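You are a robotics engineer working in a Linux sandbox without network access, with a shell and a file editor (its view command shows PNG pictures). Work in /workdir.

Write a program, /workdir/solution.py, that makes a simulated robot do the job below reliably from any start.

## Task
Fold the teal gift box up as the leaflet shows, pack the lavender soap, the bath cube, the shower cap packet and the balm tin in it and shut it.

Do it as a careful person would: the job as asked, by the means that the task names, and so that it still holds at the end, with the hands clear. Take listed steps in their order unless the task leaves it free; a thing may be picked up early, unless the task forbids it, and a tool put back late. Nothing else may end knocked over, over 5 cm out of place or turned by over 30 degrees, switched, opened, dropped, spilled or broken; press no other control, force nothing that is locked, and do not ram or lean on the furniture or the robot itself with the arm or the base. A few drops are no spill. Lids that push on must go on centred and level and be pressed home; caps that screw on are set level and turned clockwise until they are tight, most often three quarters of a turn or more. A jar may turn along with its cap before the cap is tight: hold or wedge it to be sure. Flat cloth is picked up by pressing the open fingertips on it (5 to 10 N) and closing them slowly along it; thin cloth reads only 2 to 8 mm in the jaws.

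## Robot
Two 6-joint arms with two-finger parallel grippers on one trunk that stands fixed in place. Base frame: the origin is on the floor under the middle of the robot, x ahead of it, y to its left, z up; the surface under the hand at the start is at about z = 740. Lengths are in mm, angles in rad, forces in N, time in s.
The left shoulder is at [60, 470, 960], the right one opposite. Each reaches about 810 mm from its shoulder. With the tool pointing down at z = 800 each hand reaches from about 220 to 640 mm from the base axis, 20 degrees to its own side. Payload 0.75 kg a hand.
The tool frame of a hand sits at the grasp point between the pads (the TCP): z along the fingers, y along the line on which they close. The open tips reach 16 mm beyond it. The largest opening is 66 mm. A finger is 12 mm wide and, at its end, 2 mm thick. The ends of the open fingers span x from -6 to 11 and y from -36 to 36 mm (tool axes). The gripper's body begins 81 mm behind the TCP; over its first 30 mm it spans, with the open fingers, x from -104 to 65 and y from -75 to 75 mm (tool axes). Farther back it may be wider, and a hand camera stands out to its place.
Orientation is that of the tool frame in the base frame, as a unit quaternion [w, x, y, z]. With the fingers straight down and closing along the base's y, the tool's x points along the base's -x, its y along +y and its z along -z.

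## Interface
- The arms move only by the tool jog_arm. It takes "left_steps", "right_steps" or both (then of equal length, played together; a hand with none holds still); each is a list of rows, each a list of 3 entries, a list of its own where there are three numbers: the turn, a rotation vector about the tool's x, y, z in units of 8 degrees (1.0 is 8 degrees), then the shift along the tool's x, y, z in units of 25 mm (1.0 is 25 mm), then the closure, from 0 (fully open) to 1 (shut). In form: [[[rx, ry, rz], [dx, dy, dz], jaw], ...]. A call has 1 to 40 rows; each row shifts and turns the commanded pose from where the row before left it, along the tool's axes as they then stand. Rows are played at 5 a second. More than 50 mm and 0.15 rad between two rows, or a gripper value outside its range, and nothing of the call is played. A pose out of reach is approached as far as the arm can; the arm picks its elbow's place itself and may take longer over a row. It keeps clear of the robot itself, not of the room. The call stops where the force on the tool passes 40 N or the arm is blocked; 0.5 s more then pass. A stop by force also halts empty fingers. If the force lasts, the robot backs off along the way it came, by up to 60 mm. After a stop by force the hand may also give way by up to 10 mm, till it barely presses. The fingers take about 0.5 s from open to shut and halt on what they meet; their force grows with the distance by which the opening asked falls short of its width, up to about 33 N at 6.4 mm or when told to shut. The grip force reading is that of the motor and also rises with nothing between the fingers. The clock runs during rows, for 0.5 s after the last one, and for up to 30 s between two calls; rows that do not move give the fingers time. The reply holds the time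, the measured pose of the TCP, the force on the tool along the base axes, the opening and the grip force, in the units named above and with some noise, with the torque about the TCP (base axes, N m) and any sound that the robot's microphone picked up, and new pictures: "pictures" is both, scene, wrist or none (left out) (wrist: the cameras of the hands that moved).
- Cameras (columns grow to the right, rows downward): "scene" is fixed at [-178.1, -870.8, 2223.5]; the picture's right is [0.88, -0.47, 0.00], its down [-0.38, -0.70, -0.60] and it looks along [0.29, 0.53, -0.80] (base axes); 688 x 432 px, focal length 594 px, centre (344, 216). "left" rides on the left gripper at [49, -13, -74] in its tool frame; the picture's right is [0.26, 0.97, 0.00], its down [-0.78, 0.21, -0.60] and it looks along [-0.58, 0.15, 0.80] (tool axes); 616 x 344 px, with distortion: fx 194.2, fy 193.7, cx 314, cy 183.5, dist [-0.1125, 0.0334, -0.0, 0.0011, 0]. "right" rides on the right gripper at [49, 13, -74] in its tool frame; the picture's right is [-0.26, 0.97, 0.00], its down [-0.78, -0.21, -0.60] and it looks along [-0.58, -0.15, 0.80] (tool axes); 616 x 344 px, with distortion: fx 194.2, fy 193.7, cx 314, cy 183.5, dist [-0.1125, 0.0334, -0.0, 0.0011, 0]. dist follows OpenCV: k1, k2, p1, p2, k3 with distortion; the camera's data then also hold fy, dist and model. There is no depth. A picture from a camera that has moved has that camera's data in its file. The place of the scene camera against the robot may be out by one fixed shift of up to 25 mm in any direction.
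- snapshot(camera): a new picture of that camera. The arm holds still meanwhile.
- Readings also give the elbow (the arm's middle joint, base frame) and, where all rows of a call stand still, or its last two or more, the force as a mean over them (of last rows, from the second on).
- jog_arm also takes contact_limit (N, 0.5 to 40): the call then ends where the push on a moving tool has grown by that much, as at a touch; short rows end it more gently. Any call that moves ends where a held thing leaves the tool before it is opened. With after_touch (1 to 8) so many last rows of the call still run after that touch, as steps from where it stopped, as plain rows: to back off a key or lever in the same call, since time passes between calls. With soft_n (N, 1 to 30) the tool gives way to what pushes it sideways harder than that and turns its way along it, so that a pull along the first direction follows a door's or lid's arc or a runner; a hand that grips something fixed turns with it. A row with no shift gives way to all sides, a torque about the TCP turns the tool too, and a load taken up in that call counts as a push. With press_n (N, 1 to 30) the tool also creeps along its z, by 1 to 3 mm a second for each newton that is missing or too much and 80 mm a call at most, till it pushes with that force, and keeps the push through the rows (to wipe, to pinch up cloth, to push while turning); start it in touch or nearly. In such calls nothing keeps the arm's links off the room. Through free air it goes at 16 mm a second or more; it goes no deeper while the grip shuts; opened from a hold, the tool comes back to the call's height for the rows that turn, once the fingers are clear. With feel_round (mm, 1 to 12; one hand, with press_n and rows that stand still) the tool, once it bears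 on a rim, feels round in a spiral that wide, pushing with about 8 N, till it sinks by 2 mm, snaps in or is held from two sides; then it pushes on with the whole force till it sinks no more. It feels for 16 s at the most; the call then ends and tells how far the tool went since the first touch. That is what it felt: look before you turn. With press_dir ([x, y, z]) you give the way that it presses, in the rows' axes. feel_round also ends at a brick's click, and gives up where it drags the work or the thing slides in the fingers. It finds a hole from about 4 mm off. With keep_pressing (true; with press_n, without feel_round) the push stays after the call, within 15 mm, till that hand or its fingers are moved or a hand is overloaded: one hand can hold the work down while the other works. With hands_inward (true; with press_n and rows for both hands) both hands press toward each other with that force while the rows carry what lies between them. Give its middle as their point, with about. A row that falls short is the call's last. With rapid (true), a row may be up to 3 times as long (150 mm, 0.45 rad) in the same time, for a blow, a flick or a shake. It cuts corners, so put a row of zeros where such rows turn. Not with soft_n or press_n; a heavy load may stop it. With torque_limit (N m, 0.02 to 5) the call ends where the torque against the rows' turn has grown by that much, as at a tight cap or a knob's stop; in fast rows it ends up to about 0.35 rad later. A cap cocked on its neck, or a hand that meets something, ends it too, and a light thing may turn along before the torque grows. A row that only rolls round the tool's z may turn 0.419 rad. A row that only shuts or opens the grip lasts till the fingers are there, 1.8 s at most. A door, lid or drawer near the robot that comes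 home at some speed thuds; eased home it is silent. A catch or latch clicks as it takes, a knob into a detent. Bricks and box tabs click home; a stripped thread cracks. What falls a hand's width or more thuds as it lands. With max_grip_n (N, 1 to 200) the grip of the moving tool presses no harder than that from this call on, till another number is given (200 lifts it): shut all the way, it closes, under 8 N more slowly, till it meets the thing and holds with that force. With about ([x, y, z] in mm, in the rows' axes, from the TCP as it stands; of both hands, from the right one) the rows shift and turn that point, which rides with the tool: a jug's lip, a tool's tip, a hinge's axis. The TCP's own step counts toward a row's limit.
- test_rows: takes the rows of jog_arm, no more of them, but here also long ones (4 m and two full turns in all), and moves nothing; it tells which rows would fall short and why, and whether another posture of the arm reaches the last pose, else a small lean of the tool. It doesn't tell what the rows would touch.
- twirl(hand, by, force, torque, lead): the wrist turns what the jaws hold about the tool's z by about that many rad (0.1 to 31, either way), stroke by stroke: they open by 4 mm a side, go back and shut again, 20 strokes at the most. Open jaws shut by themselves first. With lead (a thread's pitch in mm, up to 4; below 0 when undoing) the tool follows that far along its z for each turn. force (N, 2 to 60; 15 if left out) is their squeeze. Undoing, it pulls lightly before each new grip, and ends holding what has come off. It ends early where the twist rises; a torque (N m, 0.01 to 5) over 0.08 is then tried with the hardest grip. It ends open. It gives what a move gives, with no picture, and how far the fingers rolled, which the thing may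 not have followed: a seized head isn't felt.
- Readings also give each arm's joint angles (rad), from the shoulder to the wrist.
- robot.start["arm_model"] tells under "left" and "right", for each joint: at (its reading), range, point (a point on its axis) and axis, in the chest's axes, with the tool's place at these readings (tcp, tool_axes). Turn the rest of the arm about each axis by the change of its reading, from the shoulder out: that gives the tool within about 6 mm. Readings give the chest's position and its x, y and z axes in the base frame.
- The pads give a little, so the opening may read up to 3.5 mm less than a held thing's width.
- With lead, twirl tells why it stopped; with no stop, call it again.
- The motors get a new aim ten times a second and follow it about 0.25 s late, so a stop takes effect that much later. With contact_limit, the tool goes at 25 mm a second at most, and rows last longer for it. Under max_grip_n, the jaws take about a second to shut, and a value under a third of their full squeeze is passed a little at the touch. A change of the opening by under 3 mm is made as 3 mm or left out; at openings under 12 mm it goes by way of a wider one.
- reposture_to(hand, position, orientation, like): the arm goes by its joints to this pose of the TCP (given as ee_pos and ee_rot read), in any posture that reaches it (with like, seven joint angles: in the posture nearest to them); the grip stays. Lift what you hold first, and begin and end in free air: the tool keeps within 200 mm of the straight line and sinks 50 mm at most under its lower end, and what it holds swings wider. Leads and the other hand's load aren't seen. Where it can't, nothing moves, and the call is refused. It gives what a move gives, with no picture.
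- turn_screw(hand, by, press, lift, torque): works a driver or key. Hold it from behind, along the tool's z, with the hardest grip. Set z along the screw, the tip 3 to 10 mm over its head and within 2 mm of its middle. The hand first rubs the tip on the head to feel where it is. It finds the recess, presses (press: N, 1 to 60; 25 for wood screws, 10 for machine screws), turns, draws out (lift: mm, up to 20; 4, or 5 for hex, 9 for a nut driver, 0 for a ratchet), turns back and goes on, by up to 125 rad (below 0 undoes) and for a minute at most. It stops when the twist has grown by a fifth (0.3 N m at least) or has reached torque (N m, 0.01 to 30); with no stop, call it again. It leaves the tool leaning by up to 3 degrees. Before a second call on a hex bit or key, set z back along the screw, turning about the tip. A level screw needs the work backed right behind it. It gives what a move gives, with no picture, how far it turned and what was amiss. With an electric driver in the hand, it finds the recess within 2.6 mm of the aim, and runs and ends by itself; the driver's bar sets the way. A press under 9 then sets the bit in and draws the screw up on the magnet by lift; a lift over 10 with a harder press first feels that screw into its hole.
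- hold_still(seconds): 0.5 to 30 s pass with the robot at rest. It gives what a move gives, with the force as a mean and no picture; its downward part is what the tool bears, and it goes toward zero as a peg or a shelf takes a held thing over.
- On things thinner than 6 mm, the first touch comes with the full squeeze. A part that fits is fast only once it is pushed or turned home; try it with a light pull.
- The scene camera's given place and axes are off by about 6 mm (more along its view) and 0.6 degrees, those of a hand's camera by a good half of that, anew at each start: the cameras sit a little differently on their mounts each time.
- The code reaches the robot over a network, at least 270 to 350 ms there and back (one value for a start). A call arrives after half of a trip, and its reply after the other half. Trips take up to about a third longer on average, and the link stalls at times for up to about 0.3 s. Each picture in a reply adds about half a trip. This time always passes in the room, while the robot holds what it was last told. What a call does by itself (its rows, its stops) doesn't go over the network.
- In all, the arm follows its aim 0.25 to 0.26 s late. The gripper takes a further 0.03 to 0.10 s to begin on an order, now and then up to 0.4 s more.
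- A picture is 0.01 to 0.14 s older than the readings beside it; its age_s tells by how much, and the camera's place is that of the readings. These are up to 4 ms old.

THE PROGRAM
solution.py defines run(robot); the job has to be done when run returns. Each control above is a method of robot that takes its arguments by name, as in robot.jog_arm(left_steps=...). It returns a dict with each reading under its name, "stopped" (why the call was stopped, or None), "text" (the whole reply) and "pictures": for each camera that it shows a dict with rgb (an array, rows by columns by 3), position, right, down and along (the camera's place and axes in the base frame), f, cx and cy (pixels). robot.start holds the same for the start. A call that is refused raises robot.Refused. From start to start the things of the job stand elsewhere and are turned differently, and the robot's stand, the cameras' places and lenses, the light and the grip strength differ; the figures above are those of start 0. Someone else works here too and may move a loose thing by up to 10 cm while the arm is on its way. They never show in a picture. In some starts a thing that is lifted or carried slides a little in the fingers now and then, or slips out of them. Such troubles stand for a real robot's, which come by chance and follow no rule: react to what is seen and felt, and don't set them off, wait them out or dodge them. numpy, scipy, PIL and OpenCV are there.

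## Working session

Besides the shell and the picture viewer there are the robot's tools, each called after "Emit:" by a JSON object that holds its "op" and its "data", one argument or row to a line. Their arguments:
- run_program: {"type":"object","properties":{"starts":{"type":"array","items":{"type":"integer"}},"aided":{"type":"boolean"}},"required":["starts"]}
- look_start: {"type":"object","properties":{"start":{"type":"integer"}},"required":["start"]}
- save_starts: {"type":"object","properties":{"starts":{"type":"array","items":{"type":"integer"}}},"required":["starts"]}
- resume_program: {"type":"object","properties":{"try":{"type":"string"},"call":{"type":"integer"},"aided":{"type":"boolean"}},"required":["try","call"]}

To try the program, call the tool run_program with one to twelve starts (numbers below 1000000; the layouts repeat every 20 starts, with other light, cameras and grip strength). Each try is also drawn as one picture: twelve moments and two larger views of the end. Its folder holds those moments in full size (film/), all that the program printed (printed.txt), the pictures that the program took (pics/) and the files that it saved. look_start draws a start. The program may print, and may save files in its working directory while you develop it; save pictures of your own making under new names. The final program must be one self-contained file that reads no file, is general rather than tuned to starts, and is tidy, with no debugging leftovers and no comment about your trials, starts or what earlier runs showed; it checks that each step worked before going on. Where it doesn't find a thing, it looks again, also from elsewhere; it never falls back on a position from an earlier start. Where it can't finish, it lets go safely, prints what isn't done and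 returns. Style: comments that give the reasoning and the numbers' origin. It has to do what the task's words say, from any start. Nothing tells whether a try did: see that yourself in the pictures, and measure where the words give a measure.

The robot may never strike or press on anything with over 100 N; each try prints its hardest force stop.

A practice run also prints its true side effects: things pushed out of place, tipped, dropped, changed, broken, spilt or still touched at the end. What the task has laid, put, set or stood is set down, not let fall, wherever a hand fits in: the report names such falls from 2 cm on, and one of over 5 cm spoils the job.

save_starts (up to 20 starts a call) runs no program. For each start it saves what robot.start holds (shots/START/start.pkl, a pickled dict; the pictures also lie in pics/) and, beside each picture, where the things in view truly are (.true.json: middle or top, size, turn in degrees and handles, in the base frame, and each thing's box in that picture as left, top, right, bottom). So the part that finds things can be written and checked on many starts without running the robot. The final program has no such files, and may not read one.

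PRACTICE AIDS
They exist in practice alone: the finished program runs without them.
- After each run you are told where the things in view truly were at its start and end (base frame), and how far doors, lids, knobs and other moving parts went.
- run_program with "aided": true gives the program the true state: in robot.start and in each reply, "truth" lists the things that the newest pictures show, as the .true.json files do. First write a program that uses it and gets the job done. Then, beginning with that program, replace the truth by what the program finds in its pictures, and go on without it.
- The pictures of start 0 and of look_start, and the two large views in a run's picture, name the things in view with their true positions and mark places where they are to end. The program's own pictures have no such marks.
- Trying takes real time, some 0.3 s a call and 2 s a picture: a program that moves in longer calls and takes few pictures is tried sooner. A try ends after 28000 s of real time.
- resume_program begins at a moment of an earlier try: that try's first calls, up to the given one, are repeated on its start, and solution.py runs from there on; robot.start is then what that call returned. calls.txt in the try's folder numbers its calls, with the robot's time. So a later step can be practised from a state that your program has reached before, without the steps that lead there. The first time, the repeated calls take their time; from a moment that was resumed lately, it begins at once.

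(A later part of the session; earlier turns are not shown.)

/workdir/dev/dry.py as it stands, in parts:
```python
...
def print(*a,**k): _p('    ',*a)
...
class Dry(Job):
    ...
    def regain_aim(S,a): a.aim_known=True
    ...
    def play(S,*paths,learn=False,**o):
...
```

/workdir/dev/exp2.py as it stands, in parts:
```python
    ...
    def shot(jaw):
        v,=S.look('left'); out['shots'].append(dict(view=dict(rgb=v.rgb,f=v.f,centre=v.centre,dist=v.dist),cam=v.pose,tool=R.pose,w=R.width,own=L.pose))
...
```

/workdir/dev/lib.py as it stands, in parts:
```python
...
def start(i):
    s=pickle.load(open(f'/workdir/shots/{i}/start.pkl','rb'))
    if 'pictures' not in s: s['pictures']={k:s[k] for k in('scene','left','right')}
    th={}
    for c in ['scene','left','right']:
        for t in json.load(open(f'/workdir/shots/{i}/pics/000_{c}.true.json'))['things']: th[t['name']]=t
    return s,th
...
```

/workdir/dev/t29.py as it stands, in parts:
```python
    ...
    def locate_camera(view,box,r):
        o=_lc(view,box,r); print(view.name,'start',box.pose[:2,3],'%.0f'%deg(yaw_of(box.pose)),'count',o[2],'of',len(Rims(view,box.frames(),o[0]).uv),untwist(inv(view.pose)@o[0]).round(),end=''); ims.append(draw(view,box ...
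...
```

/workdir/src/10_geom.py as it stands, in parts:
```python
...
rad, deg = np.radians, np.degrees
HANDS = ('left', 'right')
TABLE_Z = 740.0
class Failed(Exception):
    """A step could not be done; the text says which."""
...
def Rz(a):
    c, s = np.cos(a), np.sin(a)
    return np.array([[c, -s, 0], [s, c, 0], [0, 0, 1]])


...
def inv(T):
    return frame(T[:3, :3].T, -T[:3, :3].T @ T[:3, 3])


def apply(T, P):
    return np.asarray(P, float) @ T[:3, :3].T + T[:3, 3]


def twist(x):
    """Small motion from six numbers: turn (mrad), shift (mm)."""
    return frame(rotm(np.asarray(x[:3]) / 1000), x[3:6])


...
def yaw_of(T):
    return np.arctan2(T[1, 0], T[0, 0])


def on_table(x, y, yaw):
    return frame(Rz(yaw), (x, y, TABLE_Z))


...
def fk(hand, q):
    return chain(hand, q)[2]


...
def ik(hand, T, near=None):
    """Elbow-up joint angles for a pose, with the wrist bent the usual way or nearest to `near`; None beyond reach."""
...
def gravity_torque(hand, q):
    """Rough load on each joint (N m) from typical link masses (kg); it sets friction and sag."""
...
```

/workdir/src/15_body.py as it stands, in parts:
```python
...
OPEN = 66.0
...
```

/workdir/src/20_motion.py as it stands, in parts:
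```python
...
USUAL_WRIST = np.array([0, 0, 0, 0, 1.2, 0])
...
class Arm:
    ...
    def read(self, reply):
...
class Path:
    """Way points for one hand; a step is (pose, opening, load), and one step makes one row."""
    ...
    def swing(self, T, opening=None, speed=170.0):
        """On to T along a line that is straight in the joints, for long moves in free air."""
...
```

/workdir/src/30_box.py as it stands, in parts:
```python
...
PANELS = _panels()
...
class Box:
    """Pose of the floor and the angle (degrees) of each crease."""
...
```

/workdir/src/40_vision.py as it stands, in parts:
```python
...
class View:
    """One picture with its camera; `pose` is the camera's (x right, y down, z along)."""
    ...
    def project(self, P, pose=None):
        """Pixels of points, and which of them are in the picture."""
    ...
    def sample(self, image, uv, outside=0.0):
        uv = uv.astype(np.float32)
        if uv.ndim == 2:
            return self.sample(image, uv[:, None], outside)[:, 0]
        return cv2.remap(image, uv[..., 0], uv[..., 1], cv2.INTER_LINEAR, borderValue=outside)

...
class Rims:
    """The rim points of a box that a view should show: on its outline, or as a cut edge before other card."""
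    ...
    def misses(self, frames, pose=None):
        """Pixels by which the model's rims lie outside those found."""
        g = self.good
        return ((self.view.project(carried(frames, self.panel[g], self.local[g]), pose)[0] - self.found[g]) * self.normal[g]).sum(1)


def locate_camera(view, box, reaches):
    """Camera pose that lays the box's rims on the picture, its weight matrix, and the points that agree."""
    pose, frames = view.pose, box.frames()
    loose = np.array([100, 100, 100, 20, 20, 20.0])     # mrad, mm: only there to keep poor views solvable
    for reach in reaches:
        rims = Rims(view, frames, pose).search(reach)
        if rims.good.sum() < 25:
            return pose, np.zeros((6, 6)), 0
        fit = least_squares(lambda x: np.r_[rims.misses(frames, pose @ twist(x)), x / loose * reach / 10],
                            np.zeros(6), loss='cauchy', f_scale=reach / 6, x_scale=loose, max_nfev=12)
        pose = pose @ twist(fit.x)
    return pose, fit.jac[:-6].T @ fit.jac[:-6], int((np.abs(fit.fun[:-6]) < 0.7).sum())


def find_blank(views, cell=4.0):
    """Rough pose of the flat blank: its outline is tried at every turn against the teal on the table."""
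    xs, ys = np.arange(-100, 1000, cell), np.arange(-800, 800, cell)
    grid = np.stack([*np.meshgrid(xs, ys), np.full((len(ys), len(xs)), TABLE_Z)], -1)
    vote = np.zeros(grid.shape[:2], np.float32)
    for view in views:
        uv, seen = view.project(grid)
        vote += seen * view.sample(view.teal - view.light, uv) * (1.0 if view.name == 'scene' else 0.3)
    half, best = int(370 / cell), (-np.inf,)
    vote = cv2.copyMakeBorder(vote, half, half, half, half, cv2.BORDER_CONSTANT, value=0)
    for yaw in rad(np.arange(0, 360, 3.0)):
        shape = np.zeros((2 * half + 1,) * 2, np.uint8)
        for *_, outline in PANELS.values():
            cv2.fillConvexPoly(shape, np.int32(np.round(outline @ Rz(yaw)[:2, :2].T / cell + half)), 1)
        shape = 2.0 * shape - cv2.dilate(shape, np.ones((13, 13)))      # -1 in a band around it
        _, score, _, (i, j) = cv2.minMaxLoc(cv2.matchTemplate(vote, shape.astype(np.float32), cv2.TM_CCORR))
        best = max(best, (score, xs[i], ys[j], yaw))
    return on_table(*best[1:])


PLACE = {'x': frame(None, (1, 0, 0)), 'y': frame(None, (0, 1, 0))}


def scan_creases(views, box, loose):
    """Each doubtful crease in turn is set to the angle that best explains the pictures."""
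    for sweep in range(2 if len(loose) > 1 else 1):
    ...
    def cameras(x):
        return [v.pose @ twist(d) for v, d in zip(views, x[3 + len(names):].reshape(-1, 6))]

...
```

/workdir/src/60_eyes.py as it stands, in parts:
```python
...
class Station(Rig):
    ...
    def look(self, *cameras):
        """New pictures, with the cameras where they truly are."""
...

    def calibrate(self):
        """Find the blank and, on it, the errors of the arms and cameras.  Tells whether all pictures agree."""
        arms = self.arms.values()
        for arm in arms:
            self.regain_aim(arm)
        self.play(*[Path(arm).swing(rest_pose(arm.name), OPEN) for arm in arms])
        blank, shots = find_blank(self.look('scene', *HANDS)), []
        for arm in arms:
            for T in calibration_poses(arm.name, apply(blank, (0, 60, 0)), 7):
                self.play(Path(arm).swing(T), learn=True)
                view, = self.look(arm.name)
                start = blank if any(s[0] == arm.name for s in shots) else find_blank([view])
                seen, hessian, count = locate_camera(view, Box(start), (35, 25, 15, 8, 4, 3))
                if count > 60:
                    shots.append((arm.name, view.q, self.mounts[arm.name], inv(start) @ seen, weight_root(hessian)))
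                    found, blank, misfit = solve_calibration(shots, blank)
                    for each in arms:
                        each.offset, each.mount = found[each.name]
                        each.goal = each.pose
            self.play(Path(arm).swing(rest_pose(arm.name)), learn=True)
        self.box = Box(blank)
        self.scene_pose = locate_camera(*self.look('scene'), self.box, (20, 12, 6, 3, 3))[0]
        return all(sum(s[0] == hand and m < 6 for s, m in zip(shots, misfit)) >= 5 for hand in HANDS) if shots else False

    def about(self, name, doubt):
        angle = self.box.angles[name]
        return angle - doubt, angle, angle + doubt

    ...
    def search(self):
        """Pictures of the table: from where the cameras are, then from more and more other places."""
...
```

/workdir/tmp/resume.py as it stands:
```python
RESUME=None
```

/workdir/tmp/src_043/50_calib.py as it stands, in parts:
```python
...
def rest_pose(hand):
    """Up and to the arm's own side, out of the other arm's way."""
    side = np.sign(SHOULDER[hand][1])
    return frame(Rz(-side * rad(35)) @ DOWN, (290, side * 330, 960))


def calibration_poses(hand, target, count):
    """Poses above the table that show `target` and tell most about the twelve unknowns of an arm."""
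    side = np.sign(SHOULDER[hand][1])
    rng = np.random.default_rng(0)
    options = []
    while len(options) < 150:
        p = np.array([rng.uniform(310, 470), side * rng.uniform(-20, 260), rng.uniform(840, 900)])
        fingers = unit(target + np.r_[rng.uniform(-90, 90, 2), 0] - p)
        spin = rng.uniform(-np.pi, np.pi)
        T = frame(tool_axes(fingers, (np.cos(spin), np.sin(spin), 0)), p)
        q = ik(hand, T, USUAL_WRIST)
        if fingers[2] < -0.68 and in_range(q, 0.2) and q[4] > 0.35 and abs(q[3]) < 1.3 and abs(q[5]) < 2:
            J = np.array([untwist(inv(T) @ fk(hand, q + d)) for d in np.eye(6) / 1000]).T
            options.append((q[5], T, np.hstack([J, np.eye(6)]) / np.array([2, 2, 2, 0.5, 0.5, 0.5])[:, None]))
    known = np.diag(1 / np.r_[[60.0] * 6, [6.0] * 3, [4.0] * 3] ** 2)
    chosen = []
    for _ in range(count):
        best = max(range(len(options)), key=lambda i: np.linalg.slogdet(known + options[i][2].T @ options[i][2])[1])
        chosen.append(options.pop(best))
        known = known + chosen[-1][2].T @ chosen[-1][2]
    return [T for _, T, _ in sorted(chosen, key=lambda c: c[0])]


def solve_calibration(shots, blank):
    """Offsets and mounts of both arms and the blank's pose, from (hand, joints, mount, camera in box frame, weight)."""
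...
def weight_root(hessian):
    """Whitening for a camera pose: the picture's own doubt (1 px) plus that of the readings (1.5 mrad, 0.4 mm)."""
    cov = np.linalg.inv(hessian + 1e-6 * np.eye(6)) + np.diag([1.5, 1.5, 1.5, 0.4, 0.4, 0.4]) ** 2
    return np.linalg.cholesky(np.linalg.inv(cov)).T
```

```bash
cd /workdir; cat dev/common.py dev/full.py dev/mk.sh dev/lib.py dev/t29.py; ls dev; ls runs/046_start7 runs/046_start7/pics | head -60
```

```text
import pickle,time
np.set_printoptions(precision=1,suppress=True,linewidth=200)
SHORT={'front wall':'front','wall top':'top','inner wall':'inner','back wall':'back','lid':'lid','lid flap':'flap','right side':'side+','left side':'side-','right front ear':'ear_f+','left front ear':'ear_f-','right back ear':'ear_b+','left back ear':'ear_b-','right lid wing':'wing+','left lid wing':'wing-'}
def tr(*a):
    with open('trace.txt','a') as f: print(*a,file=f)
class Spy:
    """passes calls on and logs pictures with the truth"""
    def __init__(s,robot): s.r=robot; s.start=robot.start; s.Refused=robot.Refused; s.truth={}; s.n=0
    def __getattr__(s,k):
        def f(**kw):
            r=getattr(s.r,k)(**kw); s.n+=1
            if r.get('pictures'):
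                for t in r.get('truth',[]): s.truth[t['name']]=t
            if r.get('heard'): tr('   SOUND',s.n,r['heard'])
            if r.get('stopped'): tr('   STOP',s.n,r['stopped'][:110])
            for key in r:
                if 'out of reach' in key: tr('   REACH',s.n,key,r[key])
            return r
        return f
LOG=dict(shots=[],marks={})
def err(a): return '%s err %s F %s w %.0f'%(a.name[0],a.pose[:3,3]-a.goal[:3,3],a.felt.round(),a.width)
def tangles(S): return {SHORT[n[14:]]:t['now'] for n,t in S.robot.truth.items() if 'now' in t}
def logv(S,tag,V,**more):
    LOG['shots'].append(dict(tag=tag,views=[dict(name=v.name,jpg=cv2.imencode('.png',v.rgb)[1],f=v.f,centre=v.centre,dist=v.dist,pose=v.pose) for v in V],truth=dict(S.robot.truth),ang=tangles(S),fit=(S.box.pose,dict(S.box.angles)),tools={h:(a.pose,a.width) for h,a in S.arms.items()},**more))
    return len(LOG['shots'])-1
_spot=spot_item
def spot_item(view,name,ground):
    it,m=_spot(view,name,ground); S=ground.__self__; t=S.robot.truth.get(name)
    if it is not None or view.name!='scene':
        k=logv(S,'item',[view],item=name)
        tr('   #%d spot'%k,name.split()[1],view.name,*([] if it is None else [it.place.round(),'m%.1f'%m,'SIDE'*int(it.size[2]>25)]+(['err',it.place[:2]-t['centre'][:2],'%.0f'%(deg(wrap((yaw_of(it.pose)-rad(t['yaw']))*it.ways))/it.ways)] if t else [])))
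    return it,m
class Dev(Job):
    def mark(S,name):
        own={k:v for k,v in S.__dict__.items() if k not in('robot','arms','reply','box','front','back','items')}
        LOG['marks'][name]=pickle.dumps(dict(name=name,n=S.robot.n,arms={h:dict(a.__dict__) for h,a in S.arms.items()},self=own,box=(S.box.pose,S.box.angles),items={n:(i.pose,i.size) for n,i in S.items.items()}))
        tr('== mark',name,'call',S.robot.n,'t',S.reply.get('t'))
    def restore(S):
        d=pickle.loads(RESUME); S.robot.n=d['n']
        for h,a in S.arms.items(): a.__dict__.update(d['arms'][h])
        S.__dict__.update(d['self']); S.box=Box(*d['box']); S.items={n:Item(n,*v) for n,v in d['items'].items()}; S.take_sides(); return d['name']
    def debug(S,tag,arm):
        S.robot.truth.clear(); k=logv(S,tag,S.look(arm.name)); b=S.robot.truth.get('teal gift box',{})
        tr('   [%d]#%d'%(S.robot.n,k),tag,err(arm),b.get('centre'),b.get('tilt') or '',' '.join('%s:%d'%(k,round(v)) for k,v in sorted(tangles(S).items()) if abs(v-S.box.angles[k])>2))
    def see(S,arm,expected=None):
        S.robot.truth.clear(); old=(S.box.pose,dict(S.box.angles)); V=Job.see(S,arm,expected); expected=expected or {}; T=tangles(S); A=S.box.angles; b=S.robot.truth.get('teal gift box')
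        k=logv(S,'see '+next(iter(expected),''),V,box=old,expected=expected)
        pos='%.0f,%.0f,%.0f'%(*S.box.pose[:2,3],deg(yaw_of(S.box.pose)))
        if b:
            d=S.box.pose[:2,3]-b['centre'][:2]
            if np.abs(d).max()>3 or b.get('tilt'): pos+=' !off %s tilt %s'%(d,b.get('tilt'))
        tr('[%d]#%d v%d'%(S.robot.n,k,len(V)),pos,' '.join('%s:%.0f%s'%(n,A[n],'(!%.0f)'%T[n] if abs(T.get(n,A[n])-A[n])>2.5 else '') for n in list(expected)+[n for n in T if n not in expected and abs(T[n]-A[n])>5]))
        return V
    def calibrate(S):
        ok=Job.calibrate(S); b=S.robot.truth.get('teal gift box'); tr('calibrated',ok,S.box.pose[:2,3],b and b['centre'],{h:deg(a.offset) for h,a in S.arms.items()}); return ok
    def let_go(S): tr('   MISHAP',S.robot.n); Job.let_go(S)
NAMES_ST='ready clear sideF sideN earfF earfN earbF earbN front inner back wingF wingN flap pack shut'.split()
def steps(robot,last='shut',cls=None):
    S=(cls or Dev)(Spy(robot)); done=S.restore() if RESUME else None
    try:
        for n,(lack,stage,creases) in zip(NAMES_ST,S.stages()):
            if done:
                done=None if n==done else done; continue
            if not S.finish(stage,creases): print('NOT DONE',lack); tr('NOT DONE',lack); S.let_go(); return
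            S.wait(.5); S.mark(n)
            if n==last: break
        else: pass
        if last=='shut': S.park(S.front,S.back); print('done')
    finally: pickle.dump(LOG,open('log.pkl','wb'))
def run(robot): steps(robot)
# usage: mk.sh dev/expN.py [RUNDIR MARK]
cd /workdir
python3 - "$2" "$3" <<'P'
import sys,pickle
r=None
if sys.argv[1]:
    r=pickle.load(open(sys.argv[1]+'/log.pkl','rb'))['marks'][sys.argv[2]]; print('resume at call',pickle.loads(r)['n'])
open('tmp/resume.py','w').write('RESUME=%r\n'%r)
P
cat src/[1-8]*.py tmp/resume.py dev/common.py "$1" > solution.py
import glob,pickle,json,sys,time
for _f in sorted(glob.glob('/workdir/src/[1-8]*.py')): exec(compile(open(_f).read(),_f,'exec'))
np.set_printoptions(precision=1,suppress=True,linewidth=200)
def start(i):
    s=pickle.load(open(f'/workdir/shots/{i}/start.pkl','rb'))
    if 'pictures' not in s: s['pictures']={k:s[k] for k in('scene','left','right')}
    th={}
    for c in ['scene','left','right']:
        for t in json.load(open(f'/workdir/shots/{i}/pics/000_{c}.true.json'))['things']: th[t['name']]=t
    return s,th
def draw(view,box,k=1,pose=None,col=(0,0,255),im=None):
    if im is None: im=cv2.resize(view.rgb[...,::-1],None,fx=k,fy=k,interpolation=cv2.INTER_CUBIC)
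    F=box.frames()
    for n in NAMES:
        O=PANELS[n][3]; P=np.vstack([a+(b-a)*np.linspace(0,1,12)[:,None] for a,b in zip(O,np.roll(O,-1,0))])
        P=apply(F[n],np.c_[P,0*P[:,0]+CARD/2]); uv,ok=view.project(P,pose); uv=np.int32(((uv+.5)*k-.5)*8)
        for i in range(len(P)-1):
            if ok[i] and ok[i+1]: cv2.line(im,tuple(map(int,uv[i])),tuple(map(int,uv[i+1])),col,1,cv2.LINE_AA,3)
    return im
def logged_view(v):
    P=v['pose']; V=View(v['name'],dict(rgb=v['rgb'] if 'rgb' in v else cv2.imdecode(v['jpg'],1),f=v['f'][0],fy=v['f'][1],cx=v['centre'][0]+.5,cy=v['centre'][1]+.5,dist=v['dist'],right=P[:3,0],down=P[:3,1],along=P[:3,2],position=P[:3,3])); return V
# replay the calibration from a run's pictures
exec(open('/workdir/dev/lib.py').read())
def load(f):
    d=json.load(open(f[:-4]+'.json')); d['rgb']=cv2.imread(f)[...,::-1].copy(); return d
for run in sys.argv[1:]:
    st=int(run.split('start')[1]); s0,th=start(st%20)
    files=[f for f in sorted(glob.glob(run+'/pics/*.png')) if '/000_' not in f]
    class Fake: start=s0
    class J(Job):
        def picture(S,c):
            if not files or c not in files[0]: raise Failed('out of pictures')
            return load(files.pop(0))
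        def play(S,*p,**k): pass
        def regain_aim(S,a): pass
    _sc=solve_calibration; _lc=locate_camera; ims=[]
    def solve_calibration(shots,blank):
        f,b,m=_sc(shots,blank); print('  ',shots[-1][0],deg(f[shots[-1][0]][0]),b[:2,3],'%.1f'%deg(yaw_of(b)),m); return f,b,m
    def locate_camera(view,box,r):
        o=_lc(view,box,r); print(view.name,'start',box.pose[:2,3],'%.0f'%deg(yaw_of(box.pose)),'count',o[2],'of',len(Rims(view,box.frames(),o[0]).uv),untwist(inv(view.pose)@o[0]).round(),end=''); ims.append(draw(view,box,pose=o[0])[:344,:616]); return o
    S=J(Fake)
    try: print(S.calibrate())
    except Failed as e: print(e)
    solve_calibration,locate_camera=_sc,_lc
    cv2.imwrite('tmp/v%d.png'%st,np.hstack(ims[7:9]))
cache.py
cal.pkl
cal.py
common.py
d.sh
dall.sh
dry.py
dry_hooks.py
exp1.py
exp10.py
exp11.py
exp12.py
exp13.py
exp14.py
exp15.py
exp16.py
exp2.py
exp3.py
exp4.py
exp5.py
exp6.py
exp7.py
exp8.py
exp9.py
fold_pinch_only.py.txt
full.py
kin.py
lib.py
mk.sh
mont.py
plot.py
sheet.py
show.py
t1.py
t10.py
t11.py
t12.py
t13.py
t14.py
t15.py
t16.py
t17.py
t18.py
t19.py
t2.py
t20.py
t21.py
t22.py
t23.py
t24.py
t25.py
t26.py
t27.py
t28.py
t29.py
t3.py
t4.py
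t5.py
t6.py
t7.py
t8.py
t9.py
runs/046_start7:
calls.txt
film
film.png
log.pkl
pics
printed.txt
solution.py
trace.txt

runs/046_start7/pics:
000_left.json
000_left.png
000_right.json
000_right.png
000_scene.json
000_scene.png
001_left.json
001_left.png
002_right.json
002_right.png
007_scene.json
007_scene.png
008_left.json
008_left.png
009_right.json
009_right.png
012_left.json
012_left.png
014_left.json
014_left.png
017_left.json
017_left.png
020_left.json
020_left.png
023_left.json
023_left.png
026_left.json
026_left.png
029_left.json
029_left.png
033_right.json
033_right.png
037_right.json
037_right.png
```

```bash
cd /workdir; time python3 dev/t29.py runs/046_start7 runs/046_start4 2>&1 | cut -c1-220
```

```text
left start [456.  52.] 162 count 72 of 162 [-51.  75.   5. -11. -19.  10.]   left [ 0.1  3.5 -1.2  2.1  3.7 -5.2] [456.3  65.5] 161.9 [0.6]
left start [456.3  65.5] 162 count 80 of 161 [ 60. -47.  -4.   3.  14.   0.]   left [ 1.6  1.6 -2.2 -1.5  1.5  2.4] [452.   65.9] 157.6 [5.4 3.6]
left start [452.   65.9] 158 count 52 of 136 [101.  16. -60.  29. -21.   7.]left start [452.   65.9] 158 count 48 of 216 [-26.  73. -57. -53. -44. -20.]left start [452.   65.9] 158 count 31 of 206 [-53. 142. 273. -85. -4
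left start [410.7  63.2] 159 count 44 of 164 [-270. -102. -206.   42.  -51.   53.]right start [380. -20.] -24 count 178 of 237 [  9.  15.  30. -12.  10.   2.]   right [  42.5   36.   -60.7   98.  -164.6   93.6] [286.2 -4
right start [286.2 -42.4] 145 count 0 of 277 [0. 0. 0. 0. 0. 0.]out of pictures
left start [340. -32.] -156 count 91 of 137 [-18. -15.  -4.   6.  -5.  10.]   left [ 0.3  0.4 -0.1  1.2 -0.7  0.1] [355.9 -26.6] -155.4 [0.]
left start [355.9 -26.6] -155 count 173 of 220 [2. 3. 1. 0. 0. 1.]   left [ 0.2  0.3 -0.1  1.2 -0.5  0.1] [353.8 -25.9] -155.6 [0.3 0.3]
left start [353.8 -25.9] -156 count 138 of 170 [  3. -25. -19.   4.   3.  -0.]   left [-0.2 -0.   0.   1.1 -1.3 -0.7] [352.5 -27.9] -154.8 [0.5 0.3 0.4]
left start [352.5 -27.9] -155 count 152 of 243 [ 1. -0. -1. -0.  1.  0.]   left [-0.1  0.  -0.   1.1 -1.2 -0.7] [353.7 -27.3] -154.7 [0.4 0.2 0.7 0.3]
left start [353.7 -27.3] -155 count 199 of 292 [1. 0. 1. 0. 0. 0.]   left [-0.   0.  -0.   1.1 -1.2 -0.7] [354.1 -27. ] -154.6 [0.4 0.2 0.7 0.5 0.4]
left start [354.1 -27. ] -155 count 137 of 214 [-0.  1.  0. -1. -0.  0.]   left [-0.   0.   0.   1.1 -1.2 -0.7] [354.4 -26.8] -154.6 [0.5 0.2 0.8 0.3 0.6 0.5]
left start [354.4 -26.8] -155 count 165 of 178 [ 3. 34. 27.  5. -0. -1.]   left [ 0.   0.3 -0.3  1.1 -1.1 -0.6] [355.  -27.3] -154.7 [ 1.3  1.2  2.1  1.6  1.3  2.4 26.1]
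right start [ 388. -100.] 27 count 65 of 189 [ 19.  53. -54.   8.  -4.  48.]   right [  49.2   30.9  -55.6   99.2 -175.2   85.9] [265.5 -70.8] -164.5 [ 1.4  1.3  2.   1.6  1.2  2.6 26.   2.8]
right start [265.5 -70.8] -165 count 0 of 289 [0. 0. 0. 0. 0. 0.]right start [265.5 -70.8] -165 count 0 of 237 [0. 0. 0. 0. 0. 0.]right start [265.5 -70.8] -165 count 0 of 202 [0. 0. 0. 0. 0. 0.]out of pictures
real	0m11.201s
user	0m11.286s
sys	0m0.120s
```

```bash
cd /workdir; cat > dev/t30.py <<'E'
# per-shot calibration residuals in joint space against posture
exec(open('/workdir/dev/lib.py').read())
def load(f):
    d=json.load(open(f[:-4]+'.json')); d['rgb']=cv2.imread(f)[...,::-1].copy(); return d
for run in sys.argv[1:]:
    st=int(run.split('start')[1]); s0,th=start(st%20)
    b=th['teal gift box']; true=on_table(*b['centre'][:2],rad(b['yaw']))
    files=[f for f in sorted(glob.glob(run+'/pics/*.png')) if '/000_' not in f]
    files=[f for f in files if 'scene' not in f]
    class Fake: start=s0
    class J(Job):
        def picture(S,c): return load(files.pop(0))
    S=J(Fake); files=files[2:16]
    print(run)
    for f in files:
        h='left' if 'left' in f else 'right'; v=View(h,load(f)); arm=S.arms[h]
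        q=ik(h,v.given@inv(S.mounts[h]),USUAL_WRIST)
        best=None
        for d in (0,.06,-.06):
          for d2 in (0,.06,-.06):
            v.pose=fk(h,q+[0,0,0,d2,d,0])@S.mounts[h]
            o=locate_camera(v,Box(true),(35,25,15,8,4,3))
            if best is None or o[2]>best[2]: best=o
            if best[2]>110: break
          if best[2]>110: break
        qt=ik(h,best[0]@inv(S.mounts[h]),q)
        print('  ',h[0],best[2],'q',deg(q).round(),'off',deg(qt-q),'g',(gravity_torque(h,q)*100).round())
E
python3 dev/t30.py runs/046_start4 runs/046_start0 runs/046_start12 runs/046_start6 2>&1 | cut -c1-220
```

```text
runs/046_start4
   l 91 q [-31.  46.  66. -44.  82. -99.] off [-0.4 -1.1  2.7  0.7 -2.4  0.3] g [  0. 936. 365.  45. -29.   8.]
   l 172 q [-33.  17. 114. -73.  33. -82.] off [-0.9 -0.4  1.5 -1.  -2.   1.2] g [  0. 670. 354.  30. -14.   1.]
   l 138 q [-71.  25.  97.  47.  42. -79.] off [-0.2 -0.3  0.1  0.9 -1.4 -0.2] g [  0. 803. 405. -49.  11.   1.]
   l 152 q [-70.  29. 104.  68.  31.  50.] off [-1.5  0.6 -0.6  1.  -0.4 -1.4] g [  0. 787. 347. -20.  -2.   7.]
   l 198 q [-72.  32.  87.  47.  55.  74.] off [-1.3  0.8 -0.7  1.3 -0.6 -1.5] g [  0. 852. 385. -35.  -1.   3.]
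   l 135 q [-36.  52.  53. -44.  88.  83.] off [-1.   0.4 -0.9  1.1 -1.2 -1.6] g [   0. 1001.  396.   76.  -20.   -6.]
   l 165 q [-48.  30.  98. -67.  32. 110.] off [-0.9 -0.1 -0.6  2.3 -1.4 -2.3] g [  0. 833. 388.  47. -11.   4.]
   r 152 q [  18.   23.  110.   52.   67. -111.] off [ 1.5  0.5 -0.9 -2.1 -0.3 -2.1] g [  0. 686. 300. -60. -47.   5.]
   r 0 q [ 23.   5. 134.  39. 114.   1.] off [-0.  0.  0. -0. -0. -0.] g [  0. 395. 206. -38. -80.   8.]
   r 0 q [ 21.  11. 135.  38.  95.  38.] off [-0. -0.  0. -0.  0.  0.] g [  0. 426. 167. -26. -75.  -6.]
   r 76 q [-24.   9. 135. 109.  91. 137.] off [ 1.1 -1.2  0.8 -2.4 -0.6 -2.8] g [  0. 486. 254. -55. -71. -20.]
runs/046_start0
   l 134 q [ -36.   44.   76.  -52.   57. -114.] off [-0.7 -0.   0.4  0.8 -1.2 -4.7] g [  0. 924. 370.  47. -18.   8.]
   l 94 q [ -54.   55.   43.    9.   68. -102.] off [-0.6 -0.1  0.1  1.2 -0.9 -5.5] g [   0. 1052.  434.  -33.   18.   -6.]
   l 166 q [-67.  18. 111.  60.  30. -75.] off [-1.1  0.2 -0.1  2.1 -0.4 -6.9] g [  0. 724. 388. -36.   5.   3.]
   l 143 q [-75.  33.  90.  57.  48.  16.] off [-0.7 -0.1  0.1  1.1 -0.8 -5.8] g [  0. 871. 398. -36.   6.  14.]
   l 196 q [-23.  42.  68. -42.  87.  45.] off [-0.7 -1.3  2.4  0.8 -2.1 -4.4] g [  0. 935. 391.  68. -18. -14.]
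   l 156 q [-26.  51.  63. -48.  80.  99.] off [-0.6 -1.5  3.   0.6 -2.2 -3.8] g [  0. 974. 377.  75. -29.  -4.]
   l 155 q [-67.  22. 108.  56.  31. 112.] off [-0.6  0.  -0.2  1.1 -0.5 -5.5] g [  0. 720. 350. -27.  -3.  -4.]
   r 150 q [  32.   45.   59.   37.   82. -107.] off [-1.1  1.  -2.1  1.4  2.7 -5.2] g [  0. 961. 397. -69. -18.  -1.]
   r 228 q [  76.   28.   94.  -50.   59. -100.] off [-1.2 -0.7  0.2  1.4  0.5 -5.9] g [  0. 783. 356.  42. -19.   6.]
   r 172 q [ 36.  11. 125.  69.  37. -82.] off [-1.4  0.2 -0.4  1.3  2.4 -6. ] g [  0. 600. 348. -40. -18.   7.]
   r 110 q [ 72.  44.  70. -46.  80.  51.] off [-0.8  0.2 -0.8  1.3  1.1 -5.5] g [  0. 946. 390.  69. -17. -13.]
   r 111 q [37. 56. 50. 43. 86. 97.] off [-0.8  1.4 -3.2  1.1  2.9 -4.5] g [   0. 1007.  384.  -46.  -23.   -6.]
   r 155 q [ 70.  47.  63. -45.  78. 103.] off [-0.7 -0.1 -0.4  1.2  0.8 -5.6] g [  0. 967. 392.  74. -20.  -1.]
   r 190 q [ 38.  27. 100.  60.  30. 104.] off [-1.2  0.5 -1.4  0.3  2.5 -4.6] g [  0. 792. 368. -27.   0.  -3.]
runs/046_start12
   l 110 q [ -25.   35.   93.  -57.   58. -111.] off [-0.6  0.4  0.9 -0.  -0.5  4. ] g [  0. 816. 327.  46. -32.  10.]
   l 165 q [-63.  17. 117.  72.  28. -86.] off [ 0.   1.3 -1.7  0.9  0.7  2.9] g [  0. 689. 369. -34. -11.   4.]
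   l 130 q [-62.  57.  37.  29.  83. -82.] off [ 0.4  2.1 -3.5  0.9  1.8  3.6] g [   0. 1055.  428.  -62.    7.    1.]
   l 201 q [-30.  43.  74. -45.  72. -22.] off [-0.5  1.2 -1.1  1.   0.1  2.6] g [  0. 937. 388.  47.  -7. -10.]
   l 155 q [-75.  39.  81.  49.  60.  37.] off [-0.2  1.4 -1.2  1.3  0.2  2.2] g [  0. 909. 389. -41.  -1.   9.]
   l 145 q [-36.  53.  48. -39.  82.  84.] off [-0.9  0.1  0.2  0.8 -0.6  2.4] g [   0. 1026.  413.   72.   -7.   -3.]
   l 164 q [-70.  24. 103.  57.  26. 101.] off [-0.2  1.1 -0.2  2.7 -0.2  0.6] g [  0. 766. 377. -21.   9.  -0.]
   r 163 q [  75.   44.   65.  -41.   82. -103.] off [ 0.2 -0.2  1.4 -2.3  0.3  2.5] g [  0. 934. 379.  44. -23.   7.]
   r 101 q [  71.   34.   80.  -33.   83. -101.] off [ 0.2 -0.   1.  -2.2  0.4  2.2] g [  0. 836. 352.  30. -33.   8.]
   r 138 q [ 23.  42.  74.  48.  73. -58.] off [ 1.   1.5 -2.6 -2.3  2.1  3.4] g [  0. 933. 389. -67. -15.  12.]
   r 98 q [ 70.  44.  72. -44.  78.  62.] off [-0.1  1.  -1.1 -2.6  0.6  1.5] g [  0. 937. 378.  67. -21. -12.]
   r 128 q [ 58.  22. 108. -65.  24.  92.] off [-0.3  0.8 -1.4 -1.   0.4  0.2] g [  0. 763. 387.  33.   2.   1.]
   r 123 q [ 21.  22. 117.  75.  37.  99.] off [ 0.4  1.2 -0.8 -2.5  1.1  2. ] g [  0. 665. 296. -33. -31.  -8.]
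   r 133 q [ 24.  27.  94.  48.  60. 112.] off [ 0.4  1.  -0.6 -2.5  1.1  1.9] g [  0. 773. 358. -43. -21.  -8.]
runs/046_start6
   l 143 q [-23.  40.  78. -46.  72. -96.] off [-0.7 -0.4  0.6  0.5 -0.2  0.5] g [  0. 886. 357.  44. -26.   7.]
   l 116 q [-65.  30. 101.  70.  23. -68.] off [-0.2  0.1  0.1  1.  -0.1  0.3] g [  0. 838. 387. -26.   4.   6.]
   l 180 q [-29.  41.  69. -39.  84. -38.] off [-0.4 -0.7  1.6  0.7 -0.3  1.1] g [  0. 926. 394.  45. -11.  -7.]
   l 166 q [-76.  37.  78.  46.  72. -10.] off [-0.2 -0.3  0.4  0.9  0.   0.6] g [  0. 906. 398. -55.  -5.  14.]
   l 227 q [-70.  34.  80.  45.  63. 101.] off [-0.5  0.7 -1.1  1.   0.3  0.5] g [  0. 868. 385. -41. -11.  -4.]
   l 218 q [-70.  24. 107.  66.  38. 101.] off [-0.7  0.6 -0.9  1.   0.2  0.3] g [  0. 733. 343. -36. -18.  -6.]
   l 164 q [-27.  43.  74. -45.  66. 103.] off [-0.2  0.7 -0.9  1.2  0.3  0.4] g [  0. 932. 381.  67. -18.  -0.]
   r 152 q [  31.   42.   66.   40.   76. -114.] off [ 1.2 -1.1  2.6  0.5 -3.8  5.2] g [  0. 935. 392. -70. -19.  -3.]
   r 175 q [  73.   25.   99.  -52.   58. -104.] off [ 0.6  0.5  0.6 -0.2 -2.3  6.2] g [  0. 748. 349.  43. -22.   7.]
   r 196 q [ 23.   8. 130.  70.  41. -73.] off [ 1.4  0.3  0.3  1.4 -3.2  4.7] g [  0. 553. 327. -40. -26.  10.]
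   r 141 q [ 68.  23. 114. -74.  34.   1.] off [ 1.   0.9 -0.5 -0.6 -1.8  6.3] g [  0. 720. 342.  23.  -8. -14.]
   r 108 q [28. 48. 67. 39. 84. 50.] off [ 0.6 -0.6  2.5 -0.2 -3.8  4.5] g [  0. 947. 366. -41. -22.   2.]
   r 131 q [25. 28. 94. 49. 69. 97.] off [ 0.9 -0.9  2.9  0.3 -3.7  4.2] g [  0. 769. 344. -45. -29.  -8.]
   r 136 q [ 69.  43.  70. -45.  74. 100.] off [-0.1 -0.2  0.5 -0.5 -2.   5.3] g [  0. 937. 389.  72. -20.  -1.]
```

```bash
cd /workdir; python3 - <<'E'
import re
p='src/40_vision.py'; s=open(p).read()
old=s[s.index('def locate_camera'):s.index("PLACE = {'x'")]
new='''def locate_camera(view, box, reaches):
    """Camera pose that lays the box's rims on the picture, and its weight matrix: None if too few of the rims agree."""
    pose, frames = view.pose, box.frames()
    loose = np.array([100, 100, 100, 20, 20, 20.0])     # mrad, mm: only there to keep poor views solvable
    for reach in reaches:
        rims = Rims(view, frames, pose).search(reach)
        if rims.good.sum() < 25:
            return pose, None
        fit = least_squares(lambda x: np.r_[rims.misses(frames, pose @ twist(x)), x / loose * reach / 10],
                            np.zeros(6), loss='cauchy', f_scale=reach / 6, x_scale=loose, max_nfev=12)
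        pose = pose @ twist(fit.x)
    agree = (np.abs(fit.fun[:-6]) < 0.7).sum()
    return pose, fit.jac[:-6].T @ fit.jac[:-6] if agree > max(60, len(rims.uv) / 2) else None


def find_blank(views, near=None, cell=4.0):
    """Rough pose of the flat blank: its outline is tried against the teal on the table.

    One close view shows too little to tell the blank's ends apart, so it is only searched `near` a known pose."""
    xs, ys = np.arange(-100, 1000, cell), np.arange(-800, 800, cell)
    grid = np.stack([*np.meshgrid(xs, ys), np.full((len(ys), len(xs)), TABLE_Z)], -1)
    vote = np.zeros(grid.shape[:2], np.float32)
    for view in views:
        uv, seen = view.project(grid)
        vote += seen * view.sample(view.teal - view.light, uv) * (1.0 if view.name == 'scene' else 0.3)
    half, best = int(370 / cell), (-np.inf,)
    vote = cv2.copyMakeBorder(vote, half, half, half, half, cv2.BORDER_CONSTANT, value=0)
    within = None if near is None else np.uint8(np.linalg.norm(grid - near[:3, 3], axis=2) < 70)
    for yaw in rad(np.arange(0, 360, 3.0)) if near is None else yaw_of(near) + rad(np.arange(-14, 15, 2.0)):
        shape = np.zeros((2 * half + 1,) * 2, np.uint8)
        for *_, outline in PANELS.values():
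            cv2.fillConvexPoly(shape, np.int32(np.round(outline @ Rz(yaw)[:2, :2].T / cell + half)), 1)
        shape = 2.0 * shape - cv2.dilate(shape, np.ones((13, 13)))      # -1 in a band around it
        _, score, _, (i, j) = cv2.minMaxLoc(cv2.matchTemplate(vote, shape.astype(np.float32), cv2.TM_CCORR), within)
        best = max(best, (score, xs[i], ys[j], yaw))
    return on_table(*best[1:])


'''
s=s.replace(old,new); open(p,'w').write(s)

p='src/50_calib.py'; s=open(p).read()
s=s.rstrip('\n')+'''


def fit_calibration(views, mounts, blank):
    """Joint offsets and mount of each arm, and the blank's pose, from close views of it.

    The second round starts from the first one's result, and so brings in views that were too far off before."""
    found = dict.fromkeys(HANDS, (np.zeros(6), np.eye(4)))
    for rough in (True, False):
        shots = []
        for view in views:
            offset, mount = found[view.name]
            view.pose = fk(view.name, view.q + offset) @ mounts[view.name] @ mount
            start = find_blank([view], blank) if rough else blank
            seen, hessian = locate_camera(view, Box(start), (35, 25, 15, 8, 4, 3) if rough else (15, 8, 4, 3))
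            if hessian is not None:
                shots.append((view.name, view.q, mounts[view.name], inv(start) @ seen, weight_root(hessian)))
        while True:
            if min(sum(shot[0] == hand for shot in shots) for hand in HANDS) < (2 if rough else 5):
                raise Failed('the pictures of the blank do not agree')
            found, pose, misfit = solve_calibration(shots, blank)
            if misfit.max() < 5:
                break
            del shots[misfit.argmax()]
        blank = pose
    return found, blank
'''
s=s.replace('def calibration_poses(hand, target, count):','def calibration_poses(hand, target, count, rng):').replace("    rng = np.random.default_rng(0)\n","")
open(p,'w').write(s)

p='src/60_eyes.py'; s=open(p).read()
old=s[s.index('    def calibrate(self):'):s.index('    def about(self')]
new='''    def calibrate(self):
        """Find the blank and, on it, the errors of the arms and cameras."""
        arms = self.arms.values()
        for arm in arms:
            self.regain_aim(arm)
        self.play(*[Path(arm).swing(rest_pose(arm.name), OPEN) for arm in arms])
        first, views = self.look('scene', *HANDS), []
        middle = apply(find_blank(first), (0, 60, 0))
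        for arm in arms:
            for T in calibration_poses(arm.name, middle, 7, self.rng):
                self.play(Path(arm).swing(T), learn=True)
                views += self.look(arm.name)
            self.play(Path(arm).swing(rest_pose(arm.name)), learn=True)
        last, = self.look('scene')
        found, blank = fit_calibration(views, self.mounts, find_blank([last] + views))
        before, after = (locate_camera(view, Box(find_blank([view], blank)), (6, 4, 3, 3))[0] for view in (first[0], last))
        for arm in arms:
            arm.offset, arm.mount = found[arm.name]
            arm.goal = arm.pose
        self.box = Box(blank)
        self.scene_pose = locate_camera(last, self.box, (20, 12, 6, 3, 3))[0]

'''
s=s.replace(old,new); open(p,'w').write(s)
E
grep -n "locate_camera\|calibrate\|calibration_poses" src/*.py dev/dry*.py dev/common.py; cat dev/dry.py dev/dry_hooks.py | head -150
```

```text
src/40_vision.py:130:def locate_camera(view, box, reaches):
src/50_calib.py:12:def calibration_poses(hand, target, count, rng):
src/50_calib.py:70:            seen, hessian = locate_camera(view, Box(start), (35, 25, 15, 8, 4, 3) if rough else (15, 8, 4, 3))
src/60_eyes.py:114:    def calibrate(self):
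src/60_eyes.py:123:            for T in calibration_poses(arm.name, middle, 7, self.rng):
src/60_eyes.py:129:        before, after = (locate_camera(view, Box(find_blank([view], blank)), (6, 4, 3, 3))[0] for view in (first[0], last))
src/60_eyes.py:134:        self.scene_pose = locate_camera(last, self.box, (20, 12, 6, 3, 3))[0]
src/80_main.py:18:        if self.calibrate():
dev/dry.py:30:    def calibrate(S):
dev/common.py:55:    def calibrate(S):
dev/common.py:56:        ok=Job.calibrate(S); b=S.robot.truth.get('teal gift box'); tr('calibrated',ok,S.box.pose[:2,3],b and b['centre'],{h:deg(a.offset) for h,a in S.arms.items()}); return ok
# dry run of the whole job with an ideal robot: reports reach failures and clearances.  usage: dry.py STARTS [v]
exec(open('/workdir/dev/lib.py').read())
_p=print; W={}
def print(*a,**k): _p('    ',*a)
def note(k,v,where):
    if v<W.get(k,(1e9,))[0]: W[k]=(v,where)
class Dry(Job):
    def picture(S,c): return S.robot.start['pictures'][c]
    def wait(S,s): pass
    def regain_aim(S,a): a.aim_known=True
    def settle(S,*a,**k): pass
    def play(S,*paths,learn=False,**o):
        rows=max(len(p.steps) for p in paths); plans=[S.aims(p,rows) for p in paths]; f=sys._getframe(1)
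        while f.f_code.co_name in('pinch_move','go_over','press_on'): f=f.f_back
        who=S.stage+'/'+f.f_code.co_name+('' if f is sys._getframe(1) else '*')
        for k in range(0,rows,2):
            now={h:(a.goal,a.opening) for h,a in S.arms.items()}
            for p,pl in zip(paths,plans):
                T,w,_=(p.steps+[p.end]*rows)[k]; now[p.arm.name]=(T,w); q=pl[0][k][0]
                P=apply(T,block_points(gripper_blocks(w))); body=apply(T,block_points(gripper_blocks(w,False)))
                note('plat',gap_to_blocks(P,PLATFORM),who); note('table',body[:,2].min()-740,who)
                if 'clear' not in who and 'pack' not in who: note('leaf',((600-P[:,0])+(P[:,2]-740)*.4).min(),who)
                Wp=T[:3,3]-199.8*T[:3,2]-SHOULDER[p.arm.name]; note('reach',605.8-np.linalg.norm(Wp),who); note('joint',1000*np.minimum(q-Q_LOW,Q_HIGH-q)[[0,1,3,4,5]].min(),who); note('q4',1000*abs(q[4]),who)
                if 'clear' not in who and 'pack' not in who and 'shut' not in who and S.items: note('item',gap_to_blocks(apply(inv(T),np.vstack([apply(i.pose,block_points(i.block)) for i in S.items.values()])),gripper_blocks(w)),who)
            note('hands',gap_between_hands(*now['left'],*now['right']),who)
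        for p,(aims,q,way) in zip(paths,plans):
            a=p.arm; a.q=q; a.aim=q; a.goal,a.opening,a.load=p.end; a.width=a.opening+(5 if 0<a.opening<66 else 0); a.aim_known=True
            if S.held and a.opening==0: a.width=S.held
        S.heard+='click'; S.rows+=rows+3
    def calibrate(S):
        b=S.th['teal gift box']; S.box=Box(on_table(*b['centre'][:2],rad(b['yaw'])))
        for a in S.arms.values(): a.offset=S.rng.normal(size=6)*[.03,.03,.03,.04,.04,.04]*NOISE; a.goal=a.pose
        S.play(*[Path(a).swing(rest_pose(a.name),OPEN) for a in S.arms.values()])
        S.true={n:Item(n,frame(Rz(rad(S.th[n]['yaw'])),np.r_[S.th[n]['centre'][:2],S.ground(np.array(S.th[n]['centre']))])) for n in ITEMS}; return True
    def drag(S,goal):
        Job.drag(S,goal); S.box=S.box.but(pose=goal@frame(Rz(S.rng.uniform(-.06,.06)*NOISE),np.r_[S.rng.uniform(-8,8,2)*NOISE,0]))
    def see(S,arm,expected=None):
        S.box=S.box.but({n:a+(1 if a==12 else 0) for n,(_,a,_) in (expected or {}).items()}); return [0,0]
    def look(S,*c): return [0]*len(c)
    def low_course(S,arm,item,grasp,start,goal):
        c=Job.low_course(S,arm,item,grasp,start,goal); S.true[item.name]=Item(item.name,goal)
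        S.moves.append('%s%.0f/%.0f'%(item.name.split()[1][:3],deg(np.arccos(-grasp[2,2])),max(apply(T,TIP)[2] for T in c)-744)); return c
    def move_item(S,name,goals): S.held=ITEMS[name][0][1]-1; Job.move_item(S,name,goals); S.held=0
def spot_item(view,name,ground): return ground.__self__.true[name],0
NOISE=1
for st in eval('[%s]'%sys.argv[1]):
    s0,th=start(st)
    class Fake: start=s0; Refused=KeyError
    S=Dry(Fake); S.th=th; S.rng=np.random.default_rng(st); S.held=0; S.moves=[]; S.rows=0; W.clear()
    for n,(lack,stage,creases) in zip('ready clear sideF sideN earfF earfN earbF earbN front inner back wingF wingN flap pack shut'.split(),S.stages()):
        S.stage=n
        if not S.finish(stage,creases): _p('  NOT DONE',n); break
    lim=dict(plat=15,table=8,leaf=0,reach=8,joint=60,q4=200,item=8,hands=8)
    _p(st,'%ds'%(S.rows/5),*S.moves,'|',' | '.join('%s %.0f %s'%(k,v,w) for k,(v,w) in W.items() if v<lim[k] or len(sys.argv)>2))
after('raise_wall',lambda S,arm,last,*p:S.box.angles.update(dict(front=42,top=2,inner=13) if last=='inner' else dict(back=38,lid=0,flap=15)))
after('bend',lambda S,arm,n,t,f,p,r,*a:S.box.angles.update(r))
after('roll_front',lambda S,arm:S.box.angles.update(front=90,top=90,inner=90))
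after('squeeze',lambda S,arm,n,*a:S.box.angles.update({n:104}))
after('raise_lid',lambda S:S.box.angles.update(back=90,lid=48))
```

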